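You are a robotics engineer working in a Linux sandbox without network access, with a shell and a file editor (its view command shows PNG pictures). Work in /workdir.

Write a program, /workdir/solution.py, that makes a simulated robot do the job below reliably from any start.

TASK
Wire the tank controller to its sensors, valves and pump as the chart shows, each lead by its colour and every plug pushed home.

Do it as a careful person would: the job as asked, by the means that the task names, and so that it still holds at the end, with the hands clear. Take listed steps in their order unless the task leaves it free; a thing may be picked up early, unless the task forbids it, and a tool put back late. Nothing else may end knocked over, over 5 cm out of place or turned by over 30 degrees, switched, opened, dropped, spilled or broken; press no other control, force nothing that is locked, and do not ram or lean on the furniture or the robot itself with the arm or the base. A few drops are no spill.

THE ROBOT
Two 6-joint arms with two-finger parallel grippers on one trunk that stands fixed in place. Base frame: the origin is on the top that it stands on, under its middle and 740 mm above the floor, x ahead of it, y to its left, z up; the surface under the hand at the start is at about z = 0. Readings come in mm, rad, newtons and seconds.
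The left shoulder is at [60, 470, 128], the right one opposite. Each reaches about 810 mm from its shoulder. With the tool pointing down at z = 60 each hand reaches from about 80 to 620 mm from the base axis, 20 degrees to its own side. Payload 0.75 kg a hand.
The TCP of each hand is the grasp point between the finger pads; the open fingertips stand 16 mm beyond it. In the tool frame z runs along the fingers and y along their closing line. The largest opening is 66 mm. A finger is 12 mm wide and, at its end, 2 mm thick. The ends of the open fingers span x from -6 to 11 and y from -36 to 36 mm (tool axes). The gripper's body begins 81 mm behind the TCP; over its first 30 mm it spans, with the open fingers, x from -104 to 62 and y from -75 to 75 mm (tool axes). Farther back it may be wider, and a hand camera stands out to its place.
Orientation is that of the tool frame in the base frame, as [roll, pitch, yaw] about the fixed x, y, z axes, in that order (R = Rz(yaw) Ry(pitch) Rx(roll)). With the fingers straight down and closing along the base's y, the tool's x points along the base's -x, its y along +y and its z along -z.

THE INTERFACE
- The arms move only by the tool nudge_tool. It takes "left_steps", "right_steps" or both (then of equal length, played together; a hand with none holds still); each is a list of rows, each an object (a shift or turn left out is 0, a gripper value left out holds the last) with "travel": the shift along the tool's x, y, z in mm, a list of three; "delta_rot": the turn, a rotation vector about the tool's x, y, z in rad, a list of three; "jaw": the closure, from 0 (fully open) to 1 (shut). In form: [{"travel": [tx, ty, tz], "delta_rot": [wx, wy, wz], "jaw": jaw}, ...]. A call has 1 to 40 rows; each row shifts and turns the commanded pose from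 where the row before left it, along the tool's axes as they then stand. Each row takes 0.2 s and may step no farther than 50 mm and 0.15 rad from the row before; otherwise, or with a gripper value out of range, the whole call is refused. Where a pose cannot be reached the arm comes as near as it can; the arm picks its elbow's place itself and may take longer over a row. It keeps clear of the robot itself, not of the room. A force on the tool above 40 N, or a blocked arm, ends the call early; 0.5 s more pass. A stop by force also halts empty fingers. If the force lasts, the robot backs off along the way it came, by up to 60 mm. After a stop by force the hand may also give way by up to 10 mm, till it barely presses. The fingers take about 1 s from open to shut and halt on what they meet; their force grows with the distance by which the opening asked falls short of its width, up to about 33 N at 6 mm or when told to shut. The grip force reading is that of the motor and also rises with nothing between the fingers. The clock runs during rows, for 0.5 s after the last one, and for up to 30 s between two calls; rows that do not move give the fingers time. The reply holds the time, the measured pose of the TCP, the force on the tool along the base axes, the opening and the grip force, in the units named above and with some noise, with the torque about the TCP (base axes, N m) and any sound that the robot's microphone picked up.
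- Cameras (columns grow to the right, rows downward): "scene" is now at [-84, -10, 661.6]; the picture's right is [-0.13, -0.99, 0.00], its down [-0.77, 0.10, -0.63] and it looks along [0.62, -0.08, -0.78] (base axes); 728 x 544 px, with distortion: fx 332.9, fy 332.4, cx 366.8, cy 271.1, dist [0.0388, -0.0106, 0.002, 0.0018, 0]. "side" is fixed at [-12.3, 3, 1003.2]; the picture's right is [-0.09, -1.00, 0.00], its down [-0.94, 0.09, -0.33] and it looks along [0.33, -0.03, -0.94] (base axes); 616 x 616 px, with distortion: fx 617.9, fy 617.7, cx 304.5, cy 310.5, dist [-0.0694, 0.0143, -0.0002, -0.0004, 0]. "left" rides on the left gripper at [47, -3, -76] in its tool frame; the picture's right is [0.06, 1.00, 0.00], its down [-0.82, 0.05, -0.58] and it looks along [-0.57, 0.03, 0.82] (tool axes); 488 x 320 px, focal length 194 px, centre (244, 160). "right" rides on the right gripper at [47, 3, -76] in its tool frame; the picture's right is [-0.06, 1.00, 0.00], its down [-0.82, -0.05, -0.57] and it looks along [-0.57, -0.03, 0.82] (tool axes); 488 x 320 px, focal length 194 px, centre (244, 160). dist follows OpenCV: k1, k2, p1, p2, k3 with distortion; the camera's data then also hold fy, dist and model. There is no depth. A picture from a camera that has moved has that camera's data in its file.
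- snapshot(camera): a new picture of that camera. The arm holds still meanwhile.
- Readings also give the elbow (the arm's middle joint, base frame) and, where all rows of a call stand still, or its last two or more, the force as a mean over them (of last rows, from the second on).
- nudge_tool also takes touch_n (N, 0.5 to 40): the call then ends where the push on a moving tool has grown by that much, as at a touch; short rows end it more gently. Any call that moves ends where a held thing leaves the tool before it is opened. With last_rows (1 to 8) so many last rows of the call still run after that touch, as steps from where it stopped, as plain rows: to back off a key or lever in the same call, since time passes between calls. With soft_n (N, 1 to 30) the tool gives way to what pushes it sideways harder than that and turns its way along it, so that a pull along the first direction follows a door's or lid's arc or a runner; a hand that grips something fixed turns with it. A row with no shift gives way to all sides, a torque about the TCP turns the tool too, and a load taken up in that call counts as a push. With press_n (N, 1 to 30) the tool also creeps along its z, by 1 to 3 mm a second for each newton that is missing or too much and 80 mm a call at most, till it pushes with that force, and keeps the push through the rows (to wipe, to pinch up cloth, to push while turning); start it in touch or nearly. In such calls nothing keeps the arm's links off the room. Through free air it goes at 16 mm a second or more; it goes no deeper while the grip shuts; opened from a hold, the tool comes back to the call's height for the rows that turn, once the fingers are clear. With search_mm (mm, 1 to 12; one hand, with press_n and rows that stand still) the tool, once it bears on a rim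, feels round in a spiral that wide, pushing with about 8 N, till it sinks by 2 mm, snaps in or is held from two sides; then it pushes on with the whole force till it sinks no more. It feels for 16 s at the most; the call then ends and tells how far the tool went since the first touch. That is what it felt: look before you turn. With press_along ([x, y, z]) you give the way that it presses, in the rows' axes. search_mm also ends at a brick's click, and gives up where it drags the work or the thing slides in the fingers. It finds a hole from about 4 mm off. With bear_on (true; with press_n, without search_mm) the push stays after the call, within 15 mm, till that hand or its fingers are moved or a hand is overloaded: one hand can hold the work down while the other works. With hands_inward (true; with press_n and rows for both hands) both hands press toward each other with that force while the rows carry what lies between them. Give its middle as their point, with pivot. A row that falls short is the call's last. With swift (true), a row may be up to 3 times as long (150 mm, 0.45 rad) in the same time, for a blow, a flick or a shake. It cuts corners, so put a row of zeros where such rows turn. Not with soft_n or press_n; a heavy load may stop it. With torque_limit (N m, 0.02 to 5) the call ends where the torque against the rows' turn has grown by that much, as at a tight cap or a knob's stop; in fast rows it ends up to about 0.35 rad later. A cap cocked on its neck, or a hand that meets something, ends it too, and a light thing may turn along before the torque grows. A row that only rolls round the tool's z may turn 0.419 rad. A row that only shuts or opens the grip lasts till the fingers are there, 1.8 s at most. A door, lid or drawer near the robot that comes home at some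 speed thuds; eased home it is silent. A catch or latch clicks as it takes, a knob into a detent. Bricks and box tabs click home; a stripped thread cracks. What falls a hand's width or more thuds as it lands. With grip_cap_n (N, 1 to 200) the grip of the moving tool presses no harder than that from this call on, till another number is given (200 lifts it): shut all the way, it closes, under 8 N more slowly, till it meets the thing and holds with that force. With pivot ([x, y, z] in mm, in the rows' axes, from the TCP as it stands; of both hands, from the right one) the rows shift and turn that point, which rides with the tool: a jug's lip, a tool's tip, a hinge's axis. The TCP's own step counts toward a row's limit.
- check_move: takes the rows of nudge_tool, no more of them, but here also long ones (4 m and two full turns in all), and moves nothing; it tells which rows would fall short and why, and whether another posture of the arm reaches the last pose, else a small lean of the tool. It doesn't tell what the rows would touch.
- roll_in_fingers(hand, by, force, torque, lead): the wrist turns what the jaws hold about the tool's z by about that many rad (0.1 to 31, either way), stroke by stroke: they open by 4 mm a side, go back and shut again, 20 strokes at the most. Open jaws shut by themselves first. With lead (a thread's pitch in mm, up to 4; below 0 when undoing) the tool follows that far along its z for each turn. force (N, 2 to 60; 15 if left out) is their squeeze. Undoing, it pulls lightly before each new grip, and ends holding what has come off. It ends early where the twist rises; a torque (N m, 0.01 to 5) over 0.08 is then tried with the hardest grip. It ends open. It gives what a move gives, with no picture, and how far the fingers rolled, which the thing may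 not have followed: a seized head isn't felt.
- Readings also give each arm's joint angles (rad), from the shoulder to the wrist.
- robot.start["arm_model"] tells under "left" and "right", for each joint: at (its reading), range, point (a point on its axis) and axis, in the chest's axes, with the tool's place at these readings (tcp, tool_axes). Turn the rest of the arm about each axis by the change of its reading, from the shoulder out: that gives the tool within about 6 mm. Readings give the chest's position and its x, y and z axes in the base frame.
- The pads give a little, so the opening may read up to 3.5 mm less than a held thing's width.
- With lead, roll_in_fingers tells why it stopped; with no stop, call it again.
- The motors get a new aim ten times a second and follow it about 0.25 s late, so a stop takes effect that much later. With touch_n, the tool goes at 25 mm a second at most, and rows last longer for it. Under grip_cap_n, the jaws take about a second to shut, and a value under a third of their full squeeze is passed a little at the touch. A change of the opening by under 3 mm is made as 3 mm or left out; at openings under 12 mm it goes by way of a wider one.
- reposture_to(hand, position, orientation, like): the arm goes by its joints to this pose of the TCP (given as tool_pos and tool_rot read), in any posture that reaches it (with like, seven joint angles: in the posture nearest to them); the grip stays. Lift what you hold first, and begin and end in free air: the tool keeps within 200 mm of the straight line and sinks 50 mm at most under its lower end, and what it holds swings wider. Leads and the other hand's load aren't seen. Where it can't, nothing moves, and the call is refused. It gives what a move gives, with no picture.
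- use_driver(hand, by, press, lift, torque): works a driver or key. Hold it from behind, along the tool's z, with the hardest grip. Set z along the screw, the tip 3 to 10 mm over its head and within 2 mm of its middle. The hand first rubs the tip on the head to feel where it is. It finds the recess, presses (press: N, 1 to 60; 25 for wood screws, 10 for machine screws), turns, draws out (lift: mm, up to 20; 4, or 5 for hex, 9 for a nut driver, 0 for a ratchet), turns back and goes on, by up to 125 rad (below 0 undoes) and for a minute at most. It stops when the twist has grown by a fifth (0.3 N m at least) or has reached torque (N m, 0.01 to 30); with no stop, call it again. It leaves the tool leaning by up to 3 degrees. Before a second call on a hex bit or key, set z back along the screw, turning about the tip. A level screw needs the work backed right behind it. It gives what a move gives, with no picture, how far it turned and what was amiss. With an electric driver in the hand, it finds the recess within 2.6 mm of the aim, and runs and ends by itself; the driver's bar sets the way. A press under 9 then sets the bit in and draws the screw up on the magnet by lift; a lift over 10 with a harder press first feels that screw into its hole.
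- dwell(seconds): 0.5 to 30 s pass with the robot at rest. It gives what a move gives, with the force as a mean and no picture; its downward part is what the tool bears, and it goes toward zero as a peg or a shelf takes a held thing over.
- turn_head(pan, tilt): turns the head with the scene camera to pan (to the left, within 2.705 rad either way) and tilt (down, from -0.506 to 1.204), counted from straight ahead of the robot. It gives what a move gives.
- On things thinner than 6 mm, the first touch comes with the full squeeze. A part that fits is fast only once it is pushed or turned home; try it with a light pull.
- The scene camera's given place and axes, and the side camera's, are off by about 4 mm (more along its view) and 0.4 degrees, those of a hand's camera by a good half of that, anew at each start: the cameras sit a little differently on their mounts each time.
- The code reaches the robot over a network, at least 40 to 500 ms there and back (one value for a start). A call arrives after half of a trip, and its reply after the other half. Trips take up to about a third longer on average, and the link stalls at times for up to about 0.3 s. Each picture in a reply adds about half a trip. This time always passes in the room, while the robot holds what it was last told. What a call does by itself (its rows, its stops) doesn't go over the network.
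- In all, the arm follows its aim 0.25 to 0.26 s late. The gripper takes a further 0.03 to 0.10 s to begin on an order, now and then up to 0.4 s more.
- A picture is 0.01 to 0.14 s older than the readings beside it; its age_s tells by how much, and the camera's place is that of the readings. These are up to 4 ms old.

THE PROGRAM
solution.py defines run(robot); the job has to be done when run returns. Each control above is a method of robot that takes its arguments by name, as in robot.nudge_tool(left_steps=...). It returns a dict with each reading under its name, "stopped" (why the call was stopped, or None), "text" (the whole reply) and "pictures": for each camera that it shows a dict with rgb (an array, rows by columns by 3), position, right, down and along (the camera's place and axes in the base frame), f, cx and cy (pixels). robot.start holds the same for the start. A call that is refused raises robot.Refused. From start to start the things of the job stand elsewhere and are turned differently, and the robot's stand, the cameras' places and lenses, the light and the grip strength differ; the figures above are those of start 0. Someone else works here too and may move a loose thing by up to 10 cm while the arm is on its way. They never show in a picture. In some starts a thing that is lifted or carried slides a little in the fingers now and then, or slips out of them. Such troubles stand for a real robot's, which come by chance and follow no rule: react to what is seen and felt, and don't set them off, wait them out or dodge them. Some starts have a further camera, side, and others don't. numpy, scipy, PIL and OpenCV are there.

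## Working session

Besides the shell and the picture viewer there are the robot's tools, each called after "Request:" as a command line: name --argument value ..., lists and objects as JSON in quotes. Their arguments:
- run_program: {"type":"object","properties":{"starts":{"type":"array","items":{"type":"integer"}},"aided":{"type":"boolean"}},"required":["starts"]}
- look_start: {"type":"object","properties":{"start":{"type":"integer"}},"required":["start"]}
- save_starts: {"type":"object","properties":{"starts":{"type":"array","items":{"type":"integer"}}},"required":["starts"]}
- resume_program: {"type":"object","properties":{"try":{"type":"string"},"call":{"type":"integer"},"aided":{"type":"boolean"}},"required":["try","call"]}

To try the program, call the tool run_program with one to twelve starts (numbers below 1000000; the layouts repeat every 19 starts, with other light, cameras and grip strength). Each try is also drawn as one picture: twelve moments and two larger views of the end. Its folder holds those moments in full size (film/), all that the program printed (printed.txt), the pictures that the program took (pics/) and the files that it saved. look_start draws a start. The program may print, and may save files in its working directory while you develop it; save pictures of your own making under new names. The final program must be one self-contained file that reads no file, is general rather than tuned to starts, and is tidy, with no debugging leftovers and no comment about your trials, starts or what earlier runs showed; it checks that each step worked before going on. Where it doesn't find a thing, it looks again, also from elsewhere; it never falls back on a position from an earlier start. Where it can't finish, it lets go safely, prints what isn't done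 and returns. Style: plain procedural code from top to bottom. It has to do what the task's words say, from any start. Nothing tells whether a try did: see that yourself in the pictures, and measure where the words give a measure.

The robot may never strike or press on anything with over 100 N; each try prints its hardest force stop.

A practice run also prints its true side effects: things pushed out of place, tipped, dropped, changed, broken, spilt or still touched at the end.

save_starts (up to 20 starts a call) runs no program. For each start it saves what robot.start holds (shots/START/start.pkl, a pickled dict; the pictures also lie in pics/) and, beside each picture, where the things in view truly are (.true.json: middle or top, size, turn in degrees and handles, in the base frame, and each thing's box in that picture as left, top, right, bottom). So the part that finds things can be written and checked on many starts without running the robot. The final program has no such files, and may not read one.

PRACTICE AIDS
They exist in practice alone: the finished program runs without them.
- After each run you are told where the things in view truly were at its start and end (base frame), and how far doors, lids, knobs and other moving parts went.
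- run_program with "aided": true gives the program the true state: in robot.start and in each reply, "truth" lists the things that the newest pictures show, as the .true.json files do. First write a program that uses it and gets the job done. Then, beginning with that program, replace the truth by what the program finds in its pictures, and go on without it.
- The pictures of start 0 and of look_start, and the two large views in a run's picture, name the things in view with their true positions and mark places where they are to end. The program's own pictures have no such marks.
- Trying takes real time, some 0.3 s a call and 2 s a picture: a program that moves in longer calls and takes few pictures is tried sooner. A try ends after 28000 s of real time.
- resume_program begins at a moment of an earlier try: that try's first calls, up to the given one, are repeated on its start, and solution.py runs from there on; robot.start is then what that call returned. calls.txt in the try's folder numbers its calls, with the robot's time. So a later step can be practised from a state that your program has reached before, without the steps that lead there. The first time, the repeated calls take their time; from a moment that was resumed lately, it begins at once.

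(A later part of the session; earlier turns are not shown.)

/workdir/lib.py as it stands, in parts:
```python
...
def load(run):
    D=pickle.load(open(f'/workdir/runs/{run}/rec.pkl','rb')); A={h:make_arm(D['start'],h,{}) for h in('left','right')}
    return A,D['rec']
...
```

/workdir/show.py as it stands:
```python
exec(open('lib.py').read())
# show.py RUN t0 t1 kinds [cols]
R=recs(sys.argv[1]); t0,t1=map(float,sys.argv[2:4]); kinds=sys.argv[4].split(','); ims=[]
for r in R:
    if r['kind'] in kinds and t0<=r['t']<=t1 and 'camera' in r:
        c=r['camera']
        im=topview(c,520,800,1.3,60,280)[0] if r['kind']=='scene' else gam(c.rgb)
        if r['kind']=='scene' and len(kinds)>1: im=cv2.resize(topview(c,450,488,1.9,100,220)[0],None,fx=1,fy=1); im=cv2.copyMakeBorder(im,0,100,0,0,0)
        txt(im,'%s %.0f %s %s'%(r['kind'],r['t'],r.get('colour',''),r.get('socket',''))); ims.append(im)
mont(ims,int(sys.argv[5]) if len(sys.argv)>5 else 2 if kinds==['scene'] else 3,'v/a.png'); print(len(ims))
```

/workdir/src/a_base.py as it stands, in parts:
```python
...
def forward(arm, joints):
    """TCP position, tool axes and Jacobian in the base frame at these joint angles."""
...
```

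Request:
run_program --starts '[2,3,4,5,6,7,8,9,10,11,12,13]' --aided true

```text
start 2: the program ran to its end; ended at 489 s after 359 calls; force stops 0; side effects: none; picture: runs/018_start2/film.png
truly, at the start (base frame, mm): blue lead middle [142.0, -79.0, 3.0]; blue plug middle [125.0, 167.0, 7.0], turned 177.0 degrees; blue plug middle [159.0, -325.0, 7.0], turned 178.0 degrees; yellow lead middle [167.0, 17.0, 3.0]; yellow plug middle [131.0, 261.0, 7.0], turned -178.0 degrees; yellow plug middle [203.0, -227.0, 7.0], turned -178.0 degrees; green lead middle [244.0, -41.0, 3.0]; green plug middle [252.0, 206.0, 7.0], turned 173.0 degrees; green plug middle [237.0, -287.0, 7.0], turned 170.0 degrees; red lead middle [340.0, -67.0, 3.0]; red plug middle [341.0, 180.0, 7.0], turned 166.0 degrees; red plug middle [338.0, -314.0, 7.0], turned 173.0 degrees; white lead middle [294.0, 25.0, 3.0]; white plug middle [266.0, 270.0, 7.0], turned -179.0 degrees; white plug middle [280.0, -219.0, 7.0], turned 149.0 degrees; wiring chart middle [584.0, -30.0, 187.0], turned -90.0 degrees
truly, at the end (base frame, mm): blue lead middle [244.0, 160.0, 18.0]; blue plug middle [356.0, 300.0, 40.0], turned -22.0 degrees; blue plug middle [356.0, 26.0, 40.0], turned -97.0 degrees; yellow lead middle [240.0, 54.0, 17.0]; yellow plug middle [356.0, 180.0, 40.0], turned 88.0 degrees; yellow plug middle [356.0, -66.0, 40.0], turned 93.0 degrees; green lead middle [251.0, -85.0, 16.0]; green plug middle [356.0, 72.0, 40.0], turned -91.0 degrees; green plug middle [356.0, -220.0, 40.0], turned 104.0 degrees; red lead middle [270.0, -187.0, 20.0]; red plug middle [356.0, -20.0, 40.0], turned -86.0 degrees; red plug middle [356.0, -320.0, 40.0], turned 108.0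 degrees; white lead middle [266.0, -272.0, 23.0]; white plug middle [356.0, -112.0, 40.0], turned 57.0 degrees; white plug middle [356.0, -420.0, 40.0], turned 122.0 degrees; tie mounts carton middle [540.0, 633.0, 15.0], turned -86.0 degrees
All leads are wired and pushed home.

start 3: the program ran to its end; ended at 721 s after 421 calls; force stops 0; side effects: none; picture: runs/018_start3/film.png
truly, at the start (base frame, mm): blue lead middle [257.0, 50.0, 3.0]; blue plug middle [282.0, 295.0, 7.0], turned 167.0 degrees; blue plug middle [233.0, -196.0, 7.0], turned 167.0 degrees; yellow lead middle [354.0, -207.0, 4.0]; yellow plug middle [271.0, 12.0, 7.0], turned 40.0 degrees; yellow plug middle [348.0, -450.0, 7.0], turned 170.0 degrees; green lead middle [301.0, -52.0, 4.0]; green plug middle [320.0, 193.0, 7.0], turned 169.0 degrees; green plug middle [318.0, -296.0, 7.0], turned -167.0 degrees; red lead middle [305.0, -145.0, 3.0]; red plug middle [329.0, 95.0, 7.0], turned 172.0 degrees; red plug middle [290.0, -382.0, 7.0], turned -168.0 degrees; white lead middle [385.0, -51.0, 4.0]; white plug middle [390.0, 193.0, 7.0], turned -179.0 degrees; white plug middle [403.0, -291.0, 7.0], turned -156.0 degrees; wiring chart middle [630.0, -100.0, 187.0], turned -90.0 degrees
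truly, at the end (base frame, mm): blue lead middle [294.0, 109.0, 17.0]; blue plug middle [405.0, 250.0, 40.0], turned -178.0 degrees; blue plug middle [405.0, -24.0, 39.0], turned 136.0 degrees; yellow lead middle [332.0, -7.0, 15.0]; yellow plug middle [406.0, 130.0, 40.0], turned -87.0 degrees; yellow plug middle [405.0, -116.0, 39.0], turned 86.0 degrees; green lead middle [299.0, -129.0, 16.0]; green plug middle [406.0, 22.0, 40.0], turned 77.0 degrees; green plug middle [406.0, -270.0, 40.0], turned 96.0 degrees; red lead middle [299.0, -213.0, 19.0]; red plug middle [405.0, -70.0, 39.0], turned -64.0 degrees; red plug middle [405.0, -370.0, 40.0], turned 91.0 degrees; white lead middle [302.0, -320.0, 19.0]; white plug middle [405.0, -162.0, 40.0], turned -2.0 degrees; white plug middle [406.0, -470.0, 40.0], turned 94.0 degrees; tie mounts carton middle [590.0, 583.0, 15.0], turned -86.0 degrees
All leads are wired and pushed home.

start 4: the program ran to its end; ended at 519 s after 359 calls; force stops 1, the hardest at 45 N; side effects: none; picture: runs/018_start4/film.png
truly, at the start (base frame, mm): blue lead middle [201.0, -51.0, 3.0]; blue plug middle [218.0, 195.0, 7.0], turned 169.0 degrees; blue plug middle [185.0, -297.0, 7.0], turned 170.0 degrees; yellow lead middle [273.0, -23.0, 3.0]; yellow plug middle [258.0, 223.0, 7.0], turned 177.0 degrees; yellow plug middle [288.0, -269.0, 7.0], turned 177.0 degrees; green lead middle [337.0, 139.0, 4.0]; green plug middle [290.0, 381.0, 7.0], turned -170.0 degrees; green plug middle [382.0, -103.0, 8.0], turned -76.0 degrees; red lead middle [361.0, -23.0, 4.0]; red plug middle [390.0, 220.0, 7.0], turned 171.0 degrees; red plug middle [331.0, -266.0, 7.0], turned 157.0 degrees; white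 lead middle [357.0, 19.0, 3.0]; white plug middle [346.0, 265.0, 7.0], turned 180.0 degrees; white plug middle [375.0, -226.0, 7.0], turned 174.0 degrees; wiring chart middle [633.0, 23.0, 187.0], turned -91.0 degrees
truly, at the end (base frame, mm): blue lead middle [294.0, 208.0, 18.0]; blue plug middle [406.0, 350.0, 40.0], turned 63.0 degrees; blue plug middle [406.0, 76.0, 39.0], turned 116.0 degrees; yellow lead middle [299.0, 83.0, 16.0]; yellow plug middle [406.0, 230.0, 40.0], turned 89.0 degrees; yellow plug middle [406.0, -16.0, 40.0], turned 127.0 degrees; green lead middle [298.0, -21.0, 20.0]; green plug middle [406.0, 122.0, 40.0], turned 119.0 degrees; green plug middle [406.0, -170.0, 40.0], turned 81.0 degrees; red lead middle [332.0, -146.0, 13.0]; red plug middle [406.0, 30.0, 40.0], turned -89.0 degrees; red plug middle [405.0, -270.0, 39.0], turned 175.0 degrees; white lead middle [332.0, -176.0, 25.0]; white plug middle [405.0, -62.0, 39.0], turned 52.0 degrees; white plug middle [405.0, -370.0, 40.0], turned -108.0 degrees; rail stops carton middle [590.0, -636.0, 23.0], turned -87.0 degrees
All leads are wired and pushed home.

start 5: the program ran to its end; ended at 697 s after 409 calls; force stops 1, the hardest at 41 N; side effects: none; picture: runs/018_start5/film.png
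truly, at the start (base frame, mm): blue lead middle [188.0, -4.0, 3.0]; blue plug middle [154.0, 240.0, 7.0], turned -179.0 degrees; blue plug middle [223.0, -248.0, 7.0], turned -178.0 degrees; yellow lead middle [279.0, -11.0, 3.0]; yellow plug middle [271.0, 236.0, 7.0], turned 175.0 degrees; yellow plug middle [286.0, -257.0, 7.0], turned 175.0 degrees; green lead middle [370.0, 157.0, 3.0]; green plug middle [365.0, 404.0, 7.0], turned 173.0 degrees; green plug middle [349.0, -88.0, 7.0], turned 150.0 degrees; red lead middle [325.0, 5.0, 3.0]; red plug middle [325.0, 252.0, 7.0], turned 168.0 degrees; red plug middle [324.0, -241.0, 7.0], turned 174.0 degrees; white lead middle [393.0, 27.0, 3.0]; white plug middle [398.0, 274.0, 7.0], turned 167.0 degrees; white plug middle [389.0, -220.0, 7.0], turned 165.0 degrees; wiring chart middle [631.0, 30.0, 187.0], turned -90.0 degrees
truly, at the end (base frame, mm): blue lead middle [294.0, 210.0, 19.0]; blue plug middle [406.0, 350.0, 40.0], turned -86.0 degrees; blue plug middle [406.0, 76.0, 41.0], turned -81.0 degrees; yellow lead middle [292.0, 93.0, 17.0]; yellow plug middle [406.0, 230.0, 40.0], turned -82.0 degrees; yellow plug middle [406.0, -16.0, 40.0], turned -91.0 degrees; green lead middle [377.0, -19.0, 12.0]; green plug middle [406.0, 122.0, 40.0], turned -89.0 degrees; green plug middle [406.0, -170.0, 40.0], turned 92.0 degrees; red lead middle [300.0, -123.0, 15.0]; red plug middle [406.0, 30.0, 40.0], turned -89.0 degrees; red plug middle [406.0, -270.0, 40.0], turned 109.0 degrees; white lead middle [346.0, -166.0, 34.0]; white plug middle [406.0, -62.0, 40.0], turned 86.0 degrees; white plug middle [405.0, -369.0, 40.0], turned 87.0 degrees; rail stops carton middle [590.0, -636.0, 23.0], turned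 -87.0 degrees
All leads are wired and pushed home.

start 6: the program ran to its end; ended at 593 s after 398 calls; force stops 0; side effects: none; picture: runs/018_start6/film.png
truly, at the start (base frame, mm): blue lead middle [292.0, 192.0, 6.0]; blue plug middle [246.0, 434.0, 7.0], turned -168.0 degrees; blue plug middle [354.0, -47.0, 7.0], turned 16.0 degrees; yellow lead middle [166.0, 15.0, 3.0]; yellow plug middle [132.0, 260.0, 7.0], turned -178.0 degrees; yellow plug middle [201.0, -229.0, 7.0], turned -178.0 degrees; green lead middle [271.0, 35.0, 7.0]; green plug middle [354.0, 258.0, 9.0], turned 157.0 degrees; green plug middle [251.0, -209.0, 7.0], turned -4.0 degrees; red lead middle [312.0, -53.0, 4.0]; red plug middle [300.0, 192.0, 7.0], turned -172.0 degrees; red plug middle [324.0, -298.0, 7.0], turned -178.0 degrees; white lead middle [323.0, 124.0, 4.0]; white plug middle [322.0, 370.0, 7.0], turned 0.0 degrees; white plug middle [313.0, -123.0, 7.0], turned 178.0 degrees; wiring chart middle [584.0, 20.0, 187.0], turned -90.0 degrees
truly, at the end (base frame, mm): blue lead middle [251.0, 208.0, 15.0]; blue plug middle [356.0, 350.0, 40.0], turned 83.0 degrees; blue plug middle [355.0, 75.0, 39.0], turned 102.0 degrees; yellow lead middle [239.0, 104.0, 17.0]; yellow plug middle [356.0, 230.0, 40.0], turned 94.0 degrees; yellow plug middle [355.0, -16.0, 39.0], turned -131.0 degrees; green lead middle [286.0, -53.0, 22.0]; green plug middle [356.0, 122.0, 40.0], turned 89.0 degrees; green plug middle [355.0, -170.0, 40.0], turned 94.0 degrees; red lead middle [282.0, -90.0, 15.0]; red plug middle [356.0, 30.0, 40.0], turned -91.0 degrees; red plug middle [356.0, -270.0, 40.0], turned -92.0 degrees; white lead middle [253.0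, -214.0, 16.0]; white plug middle [356.0, -62.0, 40.0], turned -44.0 degrees; white plug middle [356.0, -370.0, 40.0], turned 96.0 degrees; rail stops carton middle [540.0, -636.0, 23.0], turned -87.0 degrees
All leads are wired and pushed home.

start 7: the program ran to its end; ended at 632 s after 406 calls; force stops 1, the hardest at 55 N; side effects: none; picture: runs/018_start7/film.png
truly, at the start (base frame, mm): blue lead middle [195.0, -66.0, 3.0]; blue plug middle [230.0, 178.0, 7.0], turned 165.0 degrees; blue plug middle [161.0, -310.0, 7.0], turned 166.0 degrees; yellow lead middle [259.0, -154.0, 3.0]; yellow plug middle [278.0, 92.0, 7.0], turned 169.0 degrees; yellow plug middle [241.0, -400.0, 7.0], turned 169.0 degrees; green lead middle [297.0, -54.0, 3.0]; green plug middle [296.0, 193.0, 7.0], turned 175.0 degrees; green plug middle [298.0, -301.0, 7.0], turned 172.0 degrees; red lead middle [342.0, -212.0, 3.0]; red plug middle [335.0, 35.0, 7.0], turned 170.0 degrees; red plug middle [350.0, -458.0, 7.0], turned 176.0 degrees; white lead middle [371.0, 25.0, 3.0]; white plug middle [384.0, 272.0, 7.0], turned 172.0 degrees; white plug middle [358.0, -221.0, 7.0], turned 169.0 degrees; wiring chart middle [634.0, -44.0, 187.0], turned -90.0 degrees
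truly, at the end (base frame, mm): blue lead middle [294.0, 111.0, 18.0]; blue plug middle [406.0, 250.0, 40.0], turned -46.0 degrees; blue plug middle [406.0, -24.0, 40.0], turned -89.0 degrees; yellow lead middle [290.0, 3.0, 17.0]; yellow plug middle [406.0, 130.0, 40.0], turned -86.0 degrees; yellow plug middle [406.0, -116.0, 40.0], turned -96.0 degrees; green lead middle [298.0, -126.0, 18.0]; green plug middle [406.0, 22.0, 40.0], turned -90.0 degrees; green plug middle [406.0, -270.0, 40.0], turned -91.0 degrees; red lead middle [301.0, -225.0, 16.0]; red plug middle [406.0, -70.0, 40.0], turned 25.0 degrees; red plug middle [405.0, -370.0, 40.0], turned 90.0 degrees; white lead middle [300.0, -321.0, 18.0]; white plug middle [405.0, -162.0, 40.0], turned 75.0 degrees; white plug middle [405.0, -469.0, 40.0], turned 90.0 degrees; tie mounts carton middle [590.0, 583.0, 15.0], turned -86.0 degrees
All leads are wired and pushed home.

start 8: the program ran to its end; ended at 573 s after 368 calls; force stops 0; side effects: none; picture: runs/018_start8/film.png
truly, at the start (base frame, mm): blue lead middle [140.0, -34.0, 3.0]; blue plug middle [176.0, 210.0, 7.0], turned 165.0 degrees; blue plug middle [104.0, -278.0, 7.0], turned 165.0 degrees; yellow lead middle [274.0, -245.0, 4.0]; yellow plug middle [197.0, -14.0, 7.0], turned -4.0 degrees; yellow plug middle [324.0, -482.0, 7.0], turned 26.0 degrees; green lead middle [230.0, -23.0, 3.0]; green plug middle [225.0, 223.0, 7.0], turned 178.0 degrees; green plug middle [238.0, -269.0, 7.0], turned -178.0 degrees; red lead middle [272.0, -132.0, 3.0]; red plug middle [272.0, 113.0, 7.0], turned -1.0 degrees; red plug middle [260.0, -377.0, 7.0], turned -174.0 degrees; white lead middle [335.0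, -13.0, 3.0]; white plug middle [345.0, 234.0, 7.0], turned 172.0 degrees; white plug middle [326.0, -260.0, 7.0], turned 170.0 degrees; wiring chart middle [583.0, -83.0, 187.0], turned -89.0 degrees
truly, at the end (base frame, mm): blue lead middle [244.0, 110.0, 17.0]; blue plug middle [356.0, 250.0, 40.0], turned -76.0 degrees; blue plug middle [355.0, -24.0, 39.0], turned -117.0 degrees; yellow lead middle [254.0, -23.0, 17.0]; yellow plug middle [356.0, 130.0, 40.0], turned 40.0 degrees; yellow plug middle [356.0, -116.0, 40.0], turned -89.0 degrees; green lead middle [247.0, -128.0, 18.0]; green plug middle [356.0, 22.0, 40.0], turned -88.0 degrees; green plug middle [356.0, -270.0, 40.0], turned -90.0 degrees; red lead middle [251.0, -225.0, 16.0]; red plug middle [356.0, -70.0, 40.0], turned -89.0 degrees; red plug middle [355.0, -370.0, 40.0], turned 4.0 degrees; white lead middle [285.0, -288.0, 21.0]; white plug middle [356.0, -162.0, 40.0], turned -89.0 degrees; white plug middle [355.0, -469.0, 40.0], turned 149.0 degrees; tie mounts carton middle [540.0, 583.0, 15.0], turned -86.0 degrees
All leads are wired and pushed home.

start 9: the program ran to its end; ended at 518 s after 359 calls; force stops 0; side effects: none; picture: runs/018_start9/film.png
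truly, at the start (base frame, mm): blue lead middle [144.0, 32.0, 3.0]; blue plug middle [145.0, 279.0, 7.0], turned 173.0 degrees; blue plug middle [143.0, -215.0, 7.0], turned 173.0 degrees; yellow lead middle [217.0, -52.0, 5.0]; yellow plug middle [287.0, 178.0, 8.0], turned 147.0 degrees; yellow plug middle [202.0, -297.0, 8.0], turned -4.0 degrees; green lead middle [231.0, 191.0, 4.0]; green plug middle [238.0, 437.0, 8.0], turned 3.0 degrees; green plug middle [219.0, -54.0, 8.0], turned 177.0 degrees; red lead middle [223.0, 89.0, 4.0]; red plug middle [215.0, 335.0, 8.0], turned 176.0 degrees; red plug middle [248.0, -155.0, 8.0], turned 6.0 degrees; white lead middle [313.0, 147.0, 3.0]; white plug middle [316.0, 394.0, 7.0], turned 174.0 degrees; white plug middle [309.0, -99.0, 7.0], turned 171.0 degrees; wiring chart middle [585.0, 70.0, 187.0], turned -90.0 degrees
truly, at the end (base frame, mm): blue lead middle [244.0, 259.0, 18.0]; blue plug middle [356.0, 400.0, 40.0], turned 144.0 degrees; blue plug middle [355.0, 126.0, 39.0], turned -117.0 degrees; yellow lead middle [273.0, 106.0, 19.0]; yellow plug middle [355.0, 279.0, 40.0], turned 90.0 degrees; yellow plug middle [355.0, 33.0, 40.0], turned -85.0 degrees; green lead middle [261.0, 48.0, 18.0]; green plug middle [356.0, 172.0, 40.0], turned 90.0 degrees; green plug middle [356.0, -120.0, 40.0], turned 89.0 degrees; red lead middle [268.0, -39.0, 20.0]; red plug middle [356.0, 80.0, 40.0], turned 89.0 degrees; red plug middle [355.0, -219.0, 40.0], turned 88.0 degrees; white lead middle [252.0, -169.0, 16.0]; white plug middle [356.0, -12.0, 40.0], turned -60.0 degrees; white plug middle [356.0, -320.0, 40.0], turned 97.0 degrees; rail stops carton middle [540.0, -586.0, 23.0], turned -87.0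 degrees
All leads are wired and pushed home.

start 10: the program ran to its end; ended at 1156 s after 649 calls; force stops 1, the hardest at 41 N; side effects: none; picture: runs/018_start10/film.png
truly, at the start (base frame, mm): blue lead middle [246.0, 302.0, 3.0]; blue plug middle [215.0, 547.0, 7.0], turned 179.0 degrees; blue plug middle [249.0, 56.0, 7.0], turned 162.0 degrees; yellow lead middle [151.0, 39.0, 3.0]; yellow plug middle [168.0, 285.0, 7.0], turned 170.0 degrees; yellow plug middle [134.0, -208.0, 7.0], turned 170.0 degrees; green lead middle [293.0, 216.0, 3.0]; green plug middle [295.0, 462.0, 7.0], turned 172.0 degrees; green plug middle [290.0, -31.0, 7.0], turned 169.0 degrees; red lead middle [224.0, 70.0, 3.0]; red plug middle [221.0, 317.0, 7.0], turned 166.0 degrees; red plug middle [227.0, -176.0, 7.0], turned 175.0 degrees; white lead middle [272.0, 86.0, 3.0]; white plug middle [261.0, 333.0, 7.0], turned 178.0 degrees; white plug middle [283.0, -160.0, 7.0], turned 173.0 degrees; rail stops carton middle [490.0, -536.0, 23.0], turned -87.0 degrees
truly, at the end (base frame, mm): blue lead middle [248.0, 260.0, 3.0]; blue plug middle [209.0, 502.0, 8.0], turned 3.0 degrees; blue plug middle [249.0, 16.0, 8.0], turned -13.0 degrees; yellow lead middle [189.0, 203.0, 17.0]; yellow plug middle [306.0, 330.0, 39.0], turned 15.0 degrees; yellow plug middle [305.0, 84.0, 39.0], turned -137.0 degrees; green lead middle [200.0, 70.0, 17.0]; green plug middle [306.0, 222.0, 39.0], turned 86.0 degrees; green plug middle [305.0, -70.0, 40.0], turned 90.0 degrees; red lead middle [200.0, -20.0, 17.0]; red plug middle [306.0, 130.0, 40.0], turned -71.0 degrees; red plug middle [306.0, -170.0, 40.0], turned 103.0 degrees; white lead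 middle [202.0, -118.0, 17.0]; white plug middle [306.0, 38.0, 40.0], turned -76.0 degrees; white plug middle [306.0, -270.0, 40.0], turned 93.0 degrees; rail stops carton middle [490.0, -536.0, 23.0], turned -87.0 degrees
EXCEPTION ^^^^^^^^^^^^^^
  File "solution.py", line 728, in send
    reply = job.robot.nudge_tool(**{arm.name + "_steps": rows[first:first + 40]})
  File "solution.py", line 1640, in call
    if ST['t']>CAP: raise TimeoutError('dev cap')
                    ^^^^^^^^^^^^^^^^^^^^^^^^^^^^^
TimeoutError: dev cap

start 11: the program ran to its end; ended at 482 s after 350 calls; force stops 0; side effects: none; picture: runs/018_start11/film.png
truly, at the start (base frame, mm): blue lead middle [151.0, -14.0, 3.0]; blue plug middle [135.0, 233.0, 7.0], turned 177.0 degrees; blue plug middle [167.0, -260.0, 7.0], turned 177.0 degrees; yellow lead middle [211.0, -148.0, 3.0]; yellow plug middle [211.0, 99.0, 7.0], turned 174.0 degrees; yellow plug middle [212.0, -395.0, 7.0], turned 174.0 degrees; green lead middle [255.0, 97.0, 3.0]; green plug middle [257.0, 344.0, 7.0], turned 165.0 degrees; green plug middle [250.0, -150.0, 7.0], turned 158.0 degrees; red lead middle [309.0, -92.0, 3.0]; red plug middle [350.0, 144.0, 7.0], turned 174.0 degrees; red plug middle [293.0, -325.0, 7.0], turned -167.0 degrees; white lead middle [336.0, 3.0, 28.0]; white plug middle [469.0, 63.0, 85.0], turned 59.0 degrees; white plug middle [327.0, -214.0, 7.0], turned 3.0 degrees; wiring chart middle [584.0, -30.0, 187.0], turned -90.0 degrees
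truly, at the end (base frame, mm): blue lead middle [244.0, 159.0, 18.0]; blue plug middle [356.0, 300.0, 40.0], turned -94.0 degrees; blue plug middle [356.0, 26.0, 40.0], turned -95.0 degrees; yellow lead middle [240.0, 53.0, 17.0]; yellow plug middle [356.0, 180.0, 40.0], turned 88.0 degrees; yellow plug middle [356.0, -66.0, 40.0], turned 27.0 degrees; green lead middle [248.0, -78.0, 18.0]; green plug middle [356.0, 72.0, 40.0], turned -89.0 degrees; green plug middle [356.0, -220.0, 40.0], turned -90.0 degrees; red lead middle [251.0, -170.0, 17.0]; red plug middle [356.0, -20.0, 40.0], turned -89.0 degrees; red plug middle [356.0, -320.0, 40.0], turned 116.0 degrees; white lead middle [251.0, -263.0, 19.0]; white plug middle [356.0, -112.0, 40.0], turned 88.0 degrees; white plug middle [355.0, -420.0, 40.0], turned 91.0 degrees; tie mounts carton middle [540.0, 633.0, 15.0], turned -86.0 degrees
All leads are wired and pushed home.

start 12: the program ran to its end; ended at 713 s after 529 calls; force stops 1, the hardest at 49 N; side effects: none; picture: runs/018_start12/film.png
truly, at the start (base frame, mm): blue lead middle [187.0, 25.0, 3.0]; blue plug middle [197.0, 272.0, 7.0], turned 171.0 degrees; blue plug middle [177.0, -221.0, 7.0], turned 171.0 degrees; yellow lead middle [371.0, -119.0, 5.0]; yellow plug middle [403.0, 125.0, 8.0], turned -13.0 degrees; yellow plug middle [347.0, -364.0, 8.0], turned 176.0 degrees; green lead middle [379.0, -47.0, 4.0]; green plug middle [390.0, 198.0, 8.0], turned -179.0 degrees; green plug middle [380.0, -291.0, 8.0], turned 9.0 degrees; red lead middle [288.0, 46.0, 3.0]; red plug middle [266.0, 292.0, 7.0], turned 173.0 degrees; red plug middle [309.0, -200.0, 7.0], turned 179.0 degrees; white lead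 middle [341.0, 98.0, 3.0]; white plug middle [338.0, 344.0, 7.0], turned 175.0 degrees; white plug middle [343.0, -149.0, 8.0], turned -5.0 degrees; wiring chart middle [633.0, -47.0, 187.0], turned -90.0 degrees
truly, at the end (base frame, mm): blue lead middle [294.0, 209.0, 17.0]; blue plug middle [406.0, 350.0, 40.0], turned 103.0 degrees; blue plug middle [405.0, 76.0, 39.0], turned -104.0 degrees; yellow lead middle [327.0, 60.0, 16.0]; yellow plug middle [405.0, 230.0, 40.0], turned -87.0 degrees; yellow plug middle [405.0, -16.0, 39.0], turned -91.0 degrees; green lead middle [321.0, -44.0, 19.0]; green plug middle [406.0, 122.0, 40.0], turned 90.0 degrees; green plug middle [406.0, -170.0, 40.0], turned 90.0 degrees; red lead middle [300.0, -115.0, 16.0]; red plug middle [405.0, 30.0, 39.0], turned -88.0 degrees; red plug middle [405.0, -270.0, 40.0], turned -86.0 degrees; white lead middle [309.0, -213.0, 14.0]; white plug middle [405.0, -62.0, 40.0], turned -89.0 degrees; white plug middle [406.0, -370.0, 40.0], turned -150.0 degrees; rail stops carton middle [590.0, -636.0, 23.0], turned -87.0 degrees
All leads are wired and pushed home.

start 13: the program ran to its end; ended at 32 s after 20 calls; force stops 0; side effects: none; picture: runs/018_start13/film.png
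truly, at the start (base frame, mm): blue lead middle [226.0, 139.0, 3.0]; blue plug middle [227.0, 385.0, 7.0], turned 172.0 degrees; blue plug middle [220.0, -106.0, 7.0], turned -176.0 degrees; yellow lead middle [233.0, -62.0, 4.0]; yellow plug middle [192.0, 182.0, 7.0], turned -10.0 degrees; yellow plug middle [270.0, -306.0, 7.0], turned -179.0 degrees; green lead middle [288.0, 45.0, 4.0]; green plug middle [278.0, 291.0, 7.0], turned 1.0 degrees; green plug middle [292.0, -202.0, 7.0], turned -178.0 degrees; red lead middle [277.0, 48.0, 4.0]; red plug middle [330.0, 286.0, 7.0], turned 173.0 degrees; red plug middle [217.0, -190.0, 7.0], turned -146.0 degrees; white lead middle [382.0, 116.0, 3.0]; white plug middle [385.0, 363.0, 7.0], turned 174.0 degrees; white plug middle [378.0, -131.0, 7.0], turned 171.0 degrees; wiring chart middle [635.0, 20.0, 187.0], turned -90.0 degrees
truly, at the end (base frame, mm): blue lead middle [226.0, 139.0, 3.0]; blue plug middle [227.0, 385.0, 7.0], turned 172.0 degrees; blue plug middle [220.0, -106.0, 7.0], turned -176.0 degrees; yellow lead middle [233.0, -62.0, 4.0]; yellow plug middle [192.0, 182.0, 7.0], turned -10.0 degrees; yellow plug middle [270.0, -306.0, 7.0], turned -179.0 degrees; green lead middle [288.0, 45.0, 4.0]; green plug middle [278.0, 291.0, 7.0], turned 1.0 degrees; green plug middle [292.0, -202.0, 7.0], turned -178.0 degrees; red lead middle [277.0, 48.0, 4.0]; red plug middle [330.0, 286.0, 7.0], turned 173.0 degrees; red plug middle [217.0, -190.0, 7.0], turned -146.0 degrees; white lead middle [382.0, 116.0, 3.0]; white plug middle [385.0, 363.0, 7.0], turned 174.0 degrees; white plug middle [378.0, -131.0, 7.0], turned 171.0 degrees; wiring chart middle [635.0, 20.0, 187.0], turned -90.0 degrees
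Not done: the wiring was broken off, as a device's name could not be read
```

```bash
cd /workdir; cat runs/018_start13/log.txt | cut -c1-200; python3 summ.py 018 10 | cut -c1-420
```

```text
   5.1 bench [412.  36.   0.] [ 313.  195. -199. -297. -397.]
  10.4 view left 346 0.93 [-7.4  7.3  0.9  0.   0.   0. ]
  14.1 view left 227 0.99 [-0.4  1.   0.5 -0.  -0.   0. ]
  18.1 view left 268 1.0 [-0.7  0.5 -1.9  0.  -0.  -0. ]
  21.0 view left 157 1.0 [ 0.8 -0.8  0.3  0.   0.   0. ]
  23.2 view left 196 0.88 [ 0.3  0.1  0.1 -0.  -0.   0. ]
  25.8 view left 171 0.8 [ 3.8 -4.5 -1.5  0.   0.   0. ]
  28.2 view left 117 0.71 [ 3.8 -1.3 -2.3 -0.   0.  -0. ]
  31.2 view left 114 0.7 [-0.6 -1.7 -0.9 -0.  -0.  -0. ]
== 018_start10
  63 gre 7: w13.7 h14/.76 h14/.79 s3 e(-0.4,0.5) 10>4.7 STOPb 18>9.4* 18>10.1*
 111 gre 0: w13.3 h14/.81 h14/.81 s1 e(-0.2,-0.8) 10>2.6 18>4.8 24>8.4* 24>8.5*
 153 whi 9: w13.3 h15/.75 h14/.87 s2 e(0.4,0.5) 10>2.8 18>7.7* 18>7.8*
 195 whi 4: w13.7 h14/.62 h14/.71 h14/.91 s2 e(0.4,0.2) 10>3.2 18>7.9* 18>7.9*
 238 blu 5: ["left hand out of reach, approached as far as the arm can:  TROUBLE(something holds the left hand back)
 257 blu 5: ["left hand out of reach, approached as far as the arm can:  TROUBLE(something holds the left hand back)
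 276 blu 5: ["left hand out of reach, approached as far as the arm can:  TROUBLE(something holds the left hand back)
 295 blu 5: FREE blue left [-98. 378. 2.5] [-42.4 -42.4 0. ] - ["left hand out of reach, approached as far as the arm can:  TROUBLE(something holds the left hand back)
 311 blu 5: ["left hand out of reach, approached as far as the arm can:  TROUBLE(something holds the left hand back)
 331 blu 5: ["left hand out of reach, approached as far as the arm can:  TROUBLE(something holds the left hand back)
 349 blu 5: FREE blue left [-92. 330. 2.5] [-23. -55.4 0. ] -3 STOPf PULL [-92. 330. 2.5] [-23. -55.4 0. ] 12.2
 373 blu 5: ["left hand out of reach, approached as far as the arm can:  TROUBLE(something holds the left hand back)
 391 blu 5: ["left hand out of reach, approached as far as the arm can:  TROUBLE(something holds the left hand back)
 411 blu 1: ["left hand out of reach, approached as far as the arm can:  TROUBLE(something holds the left hand back)
 430 blu 1: ["left hand out of reach, approached as far as the arm can:  TROUBLE(something holds the left hand back)
 449 blu 1: ["left hand out of reach, approached as far as the arm can:  TROUBLE(something holds the left hand back)
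 468 blu 1: FREE blue left [-106. 328. 2.5] [-42.4 -42.4 0. ]  ["left hand out of reach, approached as far as the arm can:  TROUBLE(something holds the left hand back)
 485 blu 1: ["left hand out of reach, approached as far as the arm can:  TROUBLE(something holds the left hand back)
 504 blu 1: ["left hand out of reach, approached as far as the arm can:  TROUBLE(something holds the left hand back)
 523 blu 1: FREE blue left [-102. 288. 2.5] [-42.4 -42.4 0. ]  ["left hand out of reach, approached as far as the arm can:  TROUBLE(something holds the left hand back)
 541 blu 1: ["left hand out of reach, approached as far as the arm can:  TROUBLE(something holds the left hand back)
 560 blu 1: ["left hand out of reach, approached as far as the arm can:  TROUBLE(something holds the left hand back)
 579 red 8: w13.3 h14/.85 h14/.91 s1 e(0.2,-0.4) 10>4.7 18>8.8* 18>8.8*
 621 red 2: w13.7 h14/.88 h11/.90 s2 e(0.5,0.0) 10>4.5 18>8.6* 18>8.7*
 663 yel 6: w13.3 h14/.87 h12/.94 s1 e(0.5,-0.4) 10>3.6 18>8.3* 18>8.6*
 703 yel 3: w13.3 h14/.84 h15/.90 s1 e(0.0,-0.0) 10>1.9 18>3.5 STOPb 24>4.5 STOPb 29>8.6* STOPb 29>8.7*
 742 che 4:
 744 che 3:
 746 che 2:
 748 che 0:
 751 che 6:
 758 che 7:
 763 che 8:
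 766 che 9:
 773 blu 5: ["left hand out of reach, approached as far as the arm can:  TROUBLE(something holds the left hand back)
 793 blu 5: ["left hand out of reach, approached as far as the arm can:  TROUBLE(something holds the left hand back)
 812 blu 5: ["left hand out of reach, approached as far as the arm can:  TROUBLE(something holds the left hand back)
 831 blu 5: FREE blue left [-106. 330. 2.5] [ 42.4 -42.4 0. ]  ["left hand out of reach, approached as far as the arm can:  TROUBLE(something holds the left hand back)
 848 blu 5: ["left hand out of reach, approached as far as the arm can:  TROUBLE(something holds the left hand back)
 867 blu 5: ["left hand out of reach, approached as far as the arm can:  TROUBLE(something holds the left hand back)
 886 blu 5: FREE blue left [-102. 288. 2.5] [-42.4 -42.4 0. ]  ["left hand out of reach, approached as far as the arm can:  TROUBLE(something holds the left hand back)
 903 blu 5: ["left hand out of reach, approached as far as the arm can:  TROUBLE(something holds the left hand back)
 922 blu 5: ["left hand out of reach, approached as far as the arm can:  TROUBLE(something holds the left hand back)
 941 blu 1: ["left hand out of reach, approached as far as the arm can:  TROUBLE(something holds the left hand back)
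 960 blu 1: ["left hand out of reach, approached as far as the arm can:  TROUBLE(something holds the left hand back)
 979 blu 1: ["left hand out of reach, approached as far as the arm can:  TROUBLE(something holds the left hand back)
 998 blu 1: FREE blue left [-106. 326. 2.5] [-42.4 -42.4 0. ]  ["left hand out of reach, approached as far as the arm can:  TROUBLE(something holds the left hand back)
1016 blu 1: ["left hand out of reach, approached as far as the arm can:  TROUBLE(something holds the left hand back)
1035 blu 1: ["left hand out of reach, approached as far as the arm can:  TROUBLE(something holds the left hand back)
1054 blu 1: FREE blue left [-102. 290. 2.5] [-42.4 -42.4 0. ]  ["left hand out of reach, approached as far as the arm can:  TROUBLE(something holds the left hand back)
1071 blu 1: ["left hand out of reach, approached as far as the arm can:  TROUBLE(something holds the left hand back)
1090 blu 1: ["left hand out of reach, approached as far as the arm can:  TROUBLE(something holds the left hand back)
1102 che 4:
1107 che 3:
1109 che 2:
1112 che 0:
1114 che 6:
1121 che 7:
1126 che 8:
1129 che 9:
1137 blu 5: ["left hand out of reach, approached as far as the arm can:  TROUBLE(something holds the left hand back) TRACE
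```

```bash
cd /workdir; python3 show.py 018_start13 0 100 view 3
```

```text
8
```

View /workdir/v/a.png

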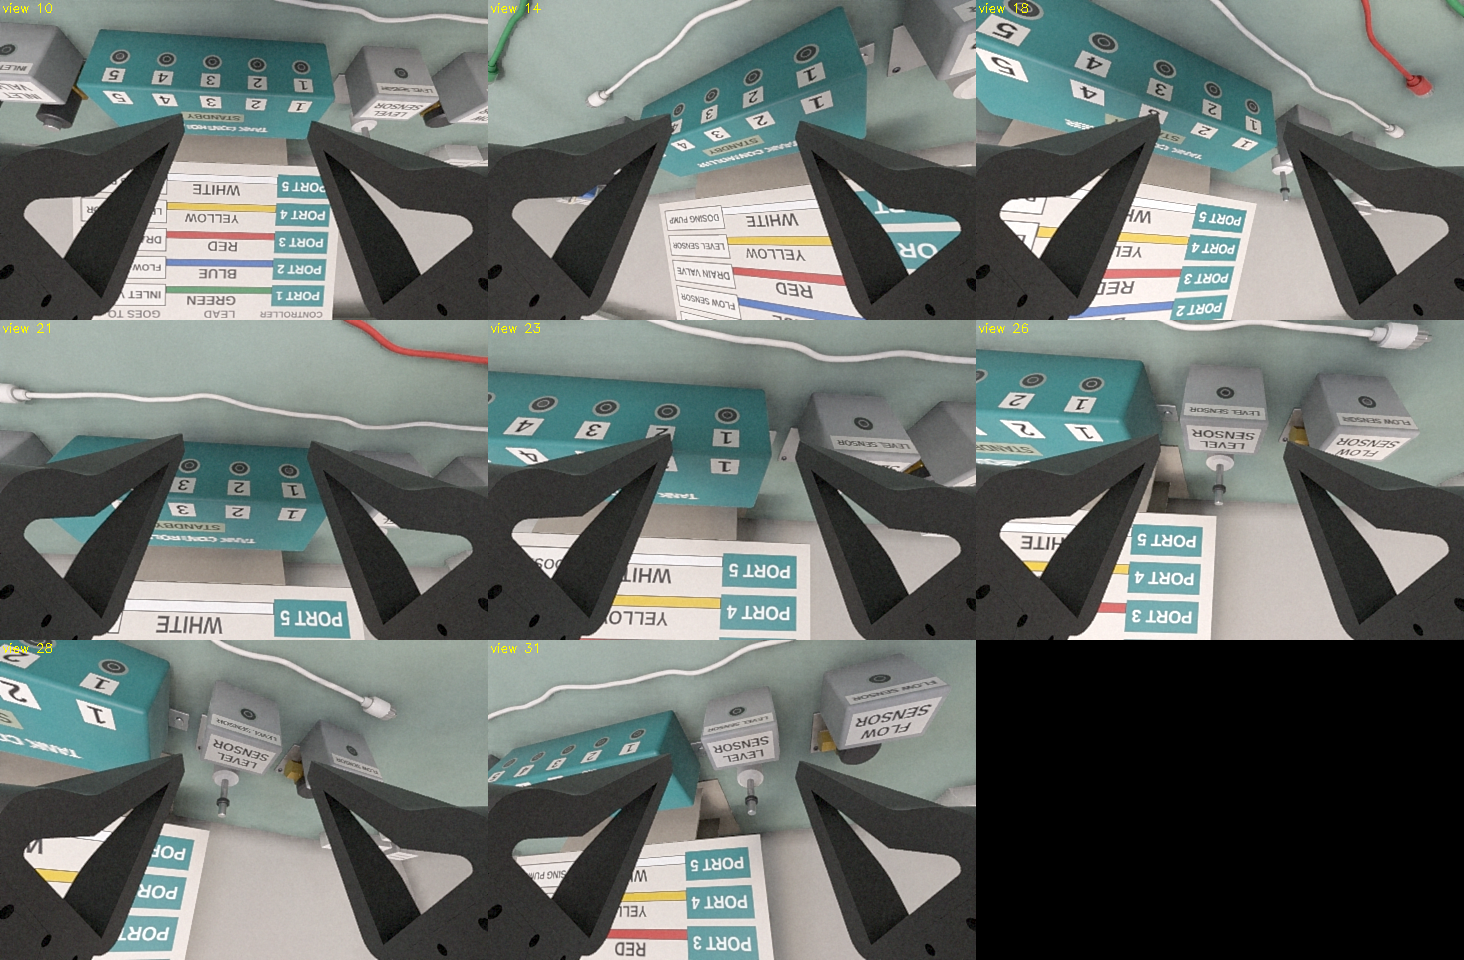

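```bash
cd /workdir; awk '$1>237 && $1<258' runs/018_start10/log.txt | cut -c1-520; python3 - <<'E'
exec(open('lib.py').read())
A,R=load('018_start10'); a=A['left']; np.set_printoptions(precision=3)
print(a.limits, a.points)
for r in R:
    if r['kind']=='move' and 238<r['t']<252: print(r['t'],r['path'][-1],r['joints'],forward(a,r['path'][-1])[0],forward(a,r['joints'])[0])
E
grep -h "TEXT" runs/018_*/log.txt | grep -v snap | cut -c10-200 | sed 's/[0-9.-]\+/N/g' | sort | uniq -c | sort -rn | head
```

```text
 238.5 connect blue 5 [(array([-105.,  412.,    7.]), 96, np.float64(0.86)), (array([-72., -66.,   7.]), -99, np.float64(0.8))]
 238.5   grasp {'lean': 0.26, 'roll': 0.0, 'along': 0.0, 'opening': 28.0, 'floor': 0.0, 'flip': 0.0, 'cost': 0.0}
 244.6   seen blue [-105.2  412.4    7.5] 97.9 rough 0.99 fit 0.84 tilt 0.9 [-0.2 -1.1  0. ]
 244.6   grasp {'lean': 0.26, 'roll': 0.0, 'along': 0.0, 'opening': 28.0, 'floor': 0.0, 'flip': 0.0, 'cost': 0.0}
 246.4    TEXT ["left hand out of reach, approached as far as the arm can: row 2 (row 2: the arm would meet the robot's body; short by 6.0 mm and 0.0 rad)"]
 246.4   seen blue [-105.2  412.3    7.5] 97.8 rough 1.00 fit 0.76 tilt 0.7 [ 0.9 -2.1  0. ]
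 246.4   grasp {'lean': 0.26, 'roll': 0.0, 'along': 0.0, 'opening': 28.0, 'floor': 0.0, 'flip': 0.0, 'cost': 0.0}
 248.4   settle [ 0.3 -5.3 18.7]
 249.7   settle [-0.9 -3.9 18.2]
 250.8   settle [-1.5 -3.9 17. ]
 250.8 TROUBLE something holds the left hand back
 257.7 connect blue 5 [(array([-105.,  412.,    7.]), 96, np.float64(0.88)), (array([-72., -66.,   7.]), -99, np.float64(0.81))]
 257.7   grasp {'lean': 0.26, 'roll': 0.0, 'along': -4.0, 'opening': 28.0, 'floor': 0.0, 'flip': 0.0, 'cost': 0.7}
[[-3.054  3.054]
 [-1.815  1.222]
 [ 0.035  3.107]
 [-3.054  3.054]
 [-1.833  2.199]
 [-3.054  3.054]] [[ 60.  470.   80. ]
 [ 60.  470.  128. ]
 [ 38.4 468.7 433.1]
 [235.9 480.7 461.9]
 [334.7 486.8 476.4]
 [333.3 487.  371.6]]
244.6 [ 0.01  -0.559  2.531 -0.287  1.232  1.789] [ 0.004 -0.556  2.53  -0.286  1.23   1.787] [218.554 521.669 104.475] [219.1 522.5 104.4]
246.4 [-0.075 -0.428  2.651 -0.328  0.979  1.823] [-0.041 -0.484  2.611 -0.309  1.076  1.814] [216.92  535.369  51.258] [217.7 529.9  70.5]
248.4 [-0.102 -0.371  2.685 -0.353  0.886  1.833] [-0.067 -0.437  2.653 -0.33   0.985  1.824] [216.137 539.772  33.831] [216.5 534.6  52.6]
249.7 [-0.102 -0.371  2.685 -0.353  0.886  1.833] [-0.075 -0.441  2.657 -0.331  0.982  1.822] [216.137 539.772  33.831] [215.3 535.9  52.1]
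250.8 [-0.102 -0.371  2.685 -0.353  0.886  1.833] [-0.079 -0.437  2.659 -0.33   0.979  1.816] [216.137 539.772  33.831] [214.7 536.   50.9]
     36  TEXT ["left hand out of reach, approached as far as the arm can: row N (row N: the arm would meet the robot's body; short by N mm and N rad)"]
      3  TEXT ['left hand out of reach, approached as far as the arm can: row N (row N: the arm would meet the other arm; short by N mm and N rad)']
      1  TEXT ['heard: thud']
      1  TEXT ["right hand out of reach, approached as far as the arm can: row N (row N: the arm can't take that pose from this posture; short by N mm and N rad)"]
```

```bash
cd /workdir; python3 summ.py 018 2 3 4 5 6 7 8 9 11 12 | grep -v "che [0-9]:$" | sed -E 's/ 10>[0-9.-]+//; s/ s[0-9] e\([^)]*\)//' | awk '/==/ || /MISS|TROUB|LAY|FREE|STOPf|che|DROP|out of/' | cut -c1-330
```

```text
== 018_start11
  93 red 2: TROUBLE(the white lead lies over the red plug)
 105 red 2: FREE white left [-74. 32. 2.5] [-64.7 26.8 0. ] 10 PULL [-78. 34. 2.5] [-64.7 26.8 0. ] 1.9
== 018_start12
  56 yel 6: w6.7 LAY
 196 whi 4: w13.4 h11/.81 h11/.97 18>3.6 STOPb 24>4.4 STOPb 29>4.9 STOPb 34>6.5 MISS h7/.94 TROUBLE(the white plug has shifted in the fingers) LAY
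 240 whi 4: w13.7 h25/.79 h25/.84 MISS h24/.85 s1 e(0.7,-0.3) 10>0.8 MISS h23/.87 s1 e(0.7,-0.8) 10>0.7 MISS h21/.85 s2 e(0.9,0.2) 10>0.1 MISS h20/.84 s1 e(0.9,-0.4) 10>0.7 MISS TROUBLE(the white plug does not go into its socket) LAY
 306 whi 4: w13.9 h34/.87 h33/.88 MISS h31/.84 s6 e(0.9,0.9) 10>1.3 MISS h32/.85 s2 e(0.5,0.2) 10>1.5 18>3.0 STOPb 24>7.4* 24>7.5*
 408 gre 0: TROUBLE(the green plug cannot be freed)
 419 gre 0: TROUBLE(the green plug cannot be freed)
 430 gre 0: FREE green right [ -60. -176. 2.5] [ -0. -130. 0.] PULL [ -70. -184. 2.5] [ -0. -130. 0.] 0.0 STOPf TROUBLE(the right arm met something)
 453 gre 0: FREE green right [ -94. -164. 2.5] [ -0. -60. 0.]  PULL [-102. -180. 2.5] [ -0. -60. 0.] 0.0 ["right hand out of reach, approached as far as the arm can:
 684 che 7: 18>7.6 24>7.6 29>7.7 STOPb 34>8.8
== 018_start2
 206 gre 7: w3.2 TROUBLE(the green plug was missed)
 224 gre 7: w13.6 LAY
== 018_start3
  67 whi 9: w6.4 LAY
 142 whi 4: TROUBLE(the white plug is not where it was)
 156 whi 4: TROUBLE(the white plug is not where it was)
 171 whi 4: TROUBLE(the white plug is not where it was)
 185 whi 4: FREE white right [ -94. -110. 2.5] [ -0. -130. 0.] PULL [ -96. -110. 2.5] [ -0. -130. 0.] 2.4
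 209 whi 4: w3.0 TROUBLE(the white plug was missed)
 333 yel 3: w13.6 h16/.82 h17/.91 MISS h14/.93 s1 e(0.3,-0.3) 10>1.2 MISS h11/.94 s1 e(0.1,-0.7) 10>1.5 18>6.9* 18>7.2*
 483 gre 7: TROUBLE(the red lead lies over the green plug)
 494 gre 7: FREE red right [-134. -258. 2.5] [49.5 49.5 0. ] - PULL [-134. -260. 2.5] [49.5 49.5 0. ] 1.6
 683 che 0: ['left hand out of reach, approached as far as the arm can: 
== 018_start4
 167 whi 4: TROUBLE(the red lead lies over the white plug)
 178 whi 4: FREE white right [ -98. -258. 2.5] [ 34.4 -83.1 0. PULL [-106. -246. 2.5] [ 34.4 -83.1 0. ] 1.6
 279 yel 3: w13.8 h16/.79 STOPf TROUBLE(the right arm met something) LAY
== 018_start5
 159 gre 7: TROUBLE(the white lead lies over the green plug)
 174 gre 7: FREE white right [-126. -130. 2.5] [ 49.5 -49.5 0. PULL [-132. -132. 2.5] [ 49.5 -49.5 0. ] 2.0
 197 gre 7: w13.5 h14/.75 LAY
 476 yel 3: w13.5 h11/.84 STOPf TROUBLE(the right arm met something) LAY
 508 yel 3: w13.5 h14/.57 h-1/.82 LAY
== 018_start6
 339 whi 4: TROUBLE(the blue lead lies over the white plug)
 351 whi 4: FREE blue left [-128. 46. 2.5] [35.4 35.4 0. ] -29 PULL [-130. 46. 2.5] [35.4 35.4 0. ] 2.4
 371 whi 4: TROUBLE(the blue lead lies over the white plug)
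 383 whi 4: FREE blue left [-132. 90. 2.5] [49.5 49.5 0. ] -16 PULL [-134. 90. 2.5] [49.5 49.5 0. ] 2.4
 404 whi 4: TROUBLE(the blue lead lies over the white plug)
 416 whi 4: FREE blue left [-108. 62. 2.5] [26.8 64.7 0. ] -27 PULL [-114. 60. 2.5] [26.8 64.7 0. ] 1.8
 476 yel 6: w13.3 h14/.84 h14/.93 MISS h13/.91 s1 e(0.4,-0.3) 10>3.9 18>7.0 24>9.5* 24>9.6*
 560 che 2: ['left hand out of reach, approached as far as the arm can: 
== 018_start7
 230 gre 7: TROUBLE(the white lead lies over the green plug)
 243 gre 7: FREE white right [-130. -176. 2.5] [ 49.5 -49.5 0. PULL [-134. -156. 2.5] [ 49.5 -49.5 0. ] 0.9
 263 gre 7: TROUBLE(the white lead lies over the green plug)
 275 gre 7: FREE white right [-104. -150. 2.5] [ 49.5 -49.5 0. PULL [-114. -140. 2.5] [ 49.5 -49.5 0. ] 0.2
 294 gre 7: w15.6 LAY ['heard: thud'] STOPf TROUBLE(the right arm met something) LAY
 454 yel 3: w13.9 h17/.66 h12/.85 LAY
 598 che 0: ['left hand out of reach, approached as far as the arm can: 
== 018_start8
 229 red 8: TROUBLE(the white lead lies over the red plug)
 241 red 8: FREE white right [ -88. -338. 2.5] [35. 0. 0.] -21 PULL [ -96. -338. 2.5] [35. 0. 0.] 0.5
 353 gre 7: w13.7 h15/.78 h5/.60 h-7/.90 TROUBLE(the green plug has shifted in the fingers) LAY
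== 018_start9
  61 whi 9: TROUBLE(the white plug is not where it was)
```

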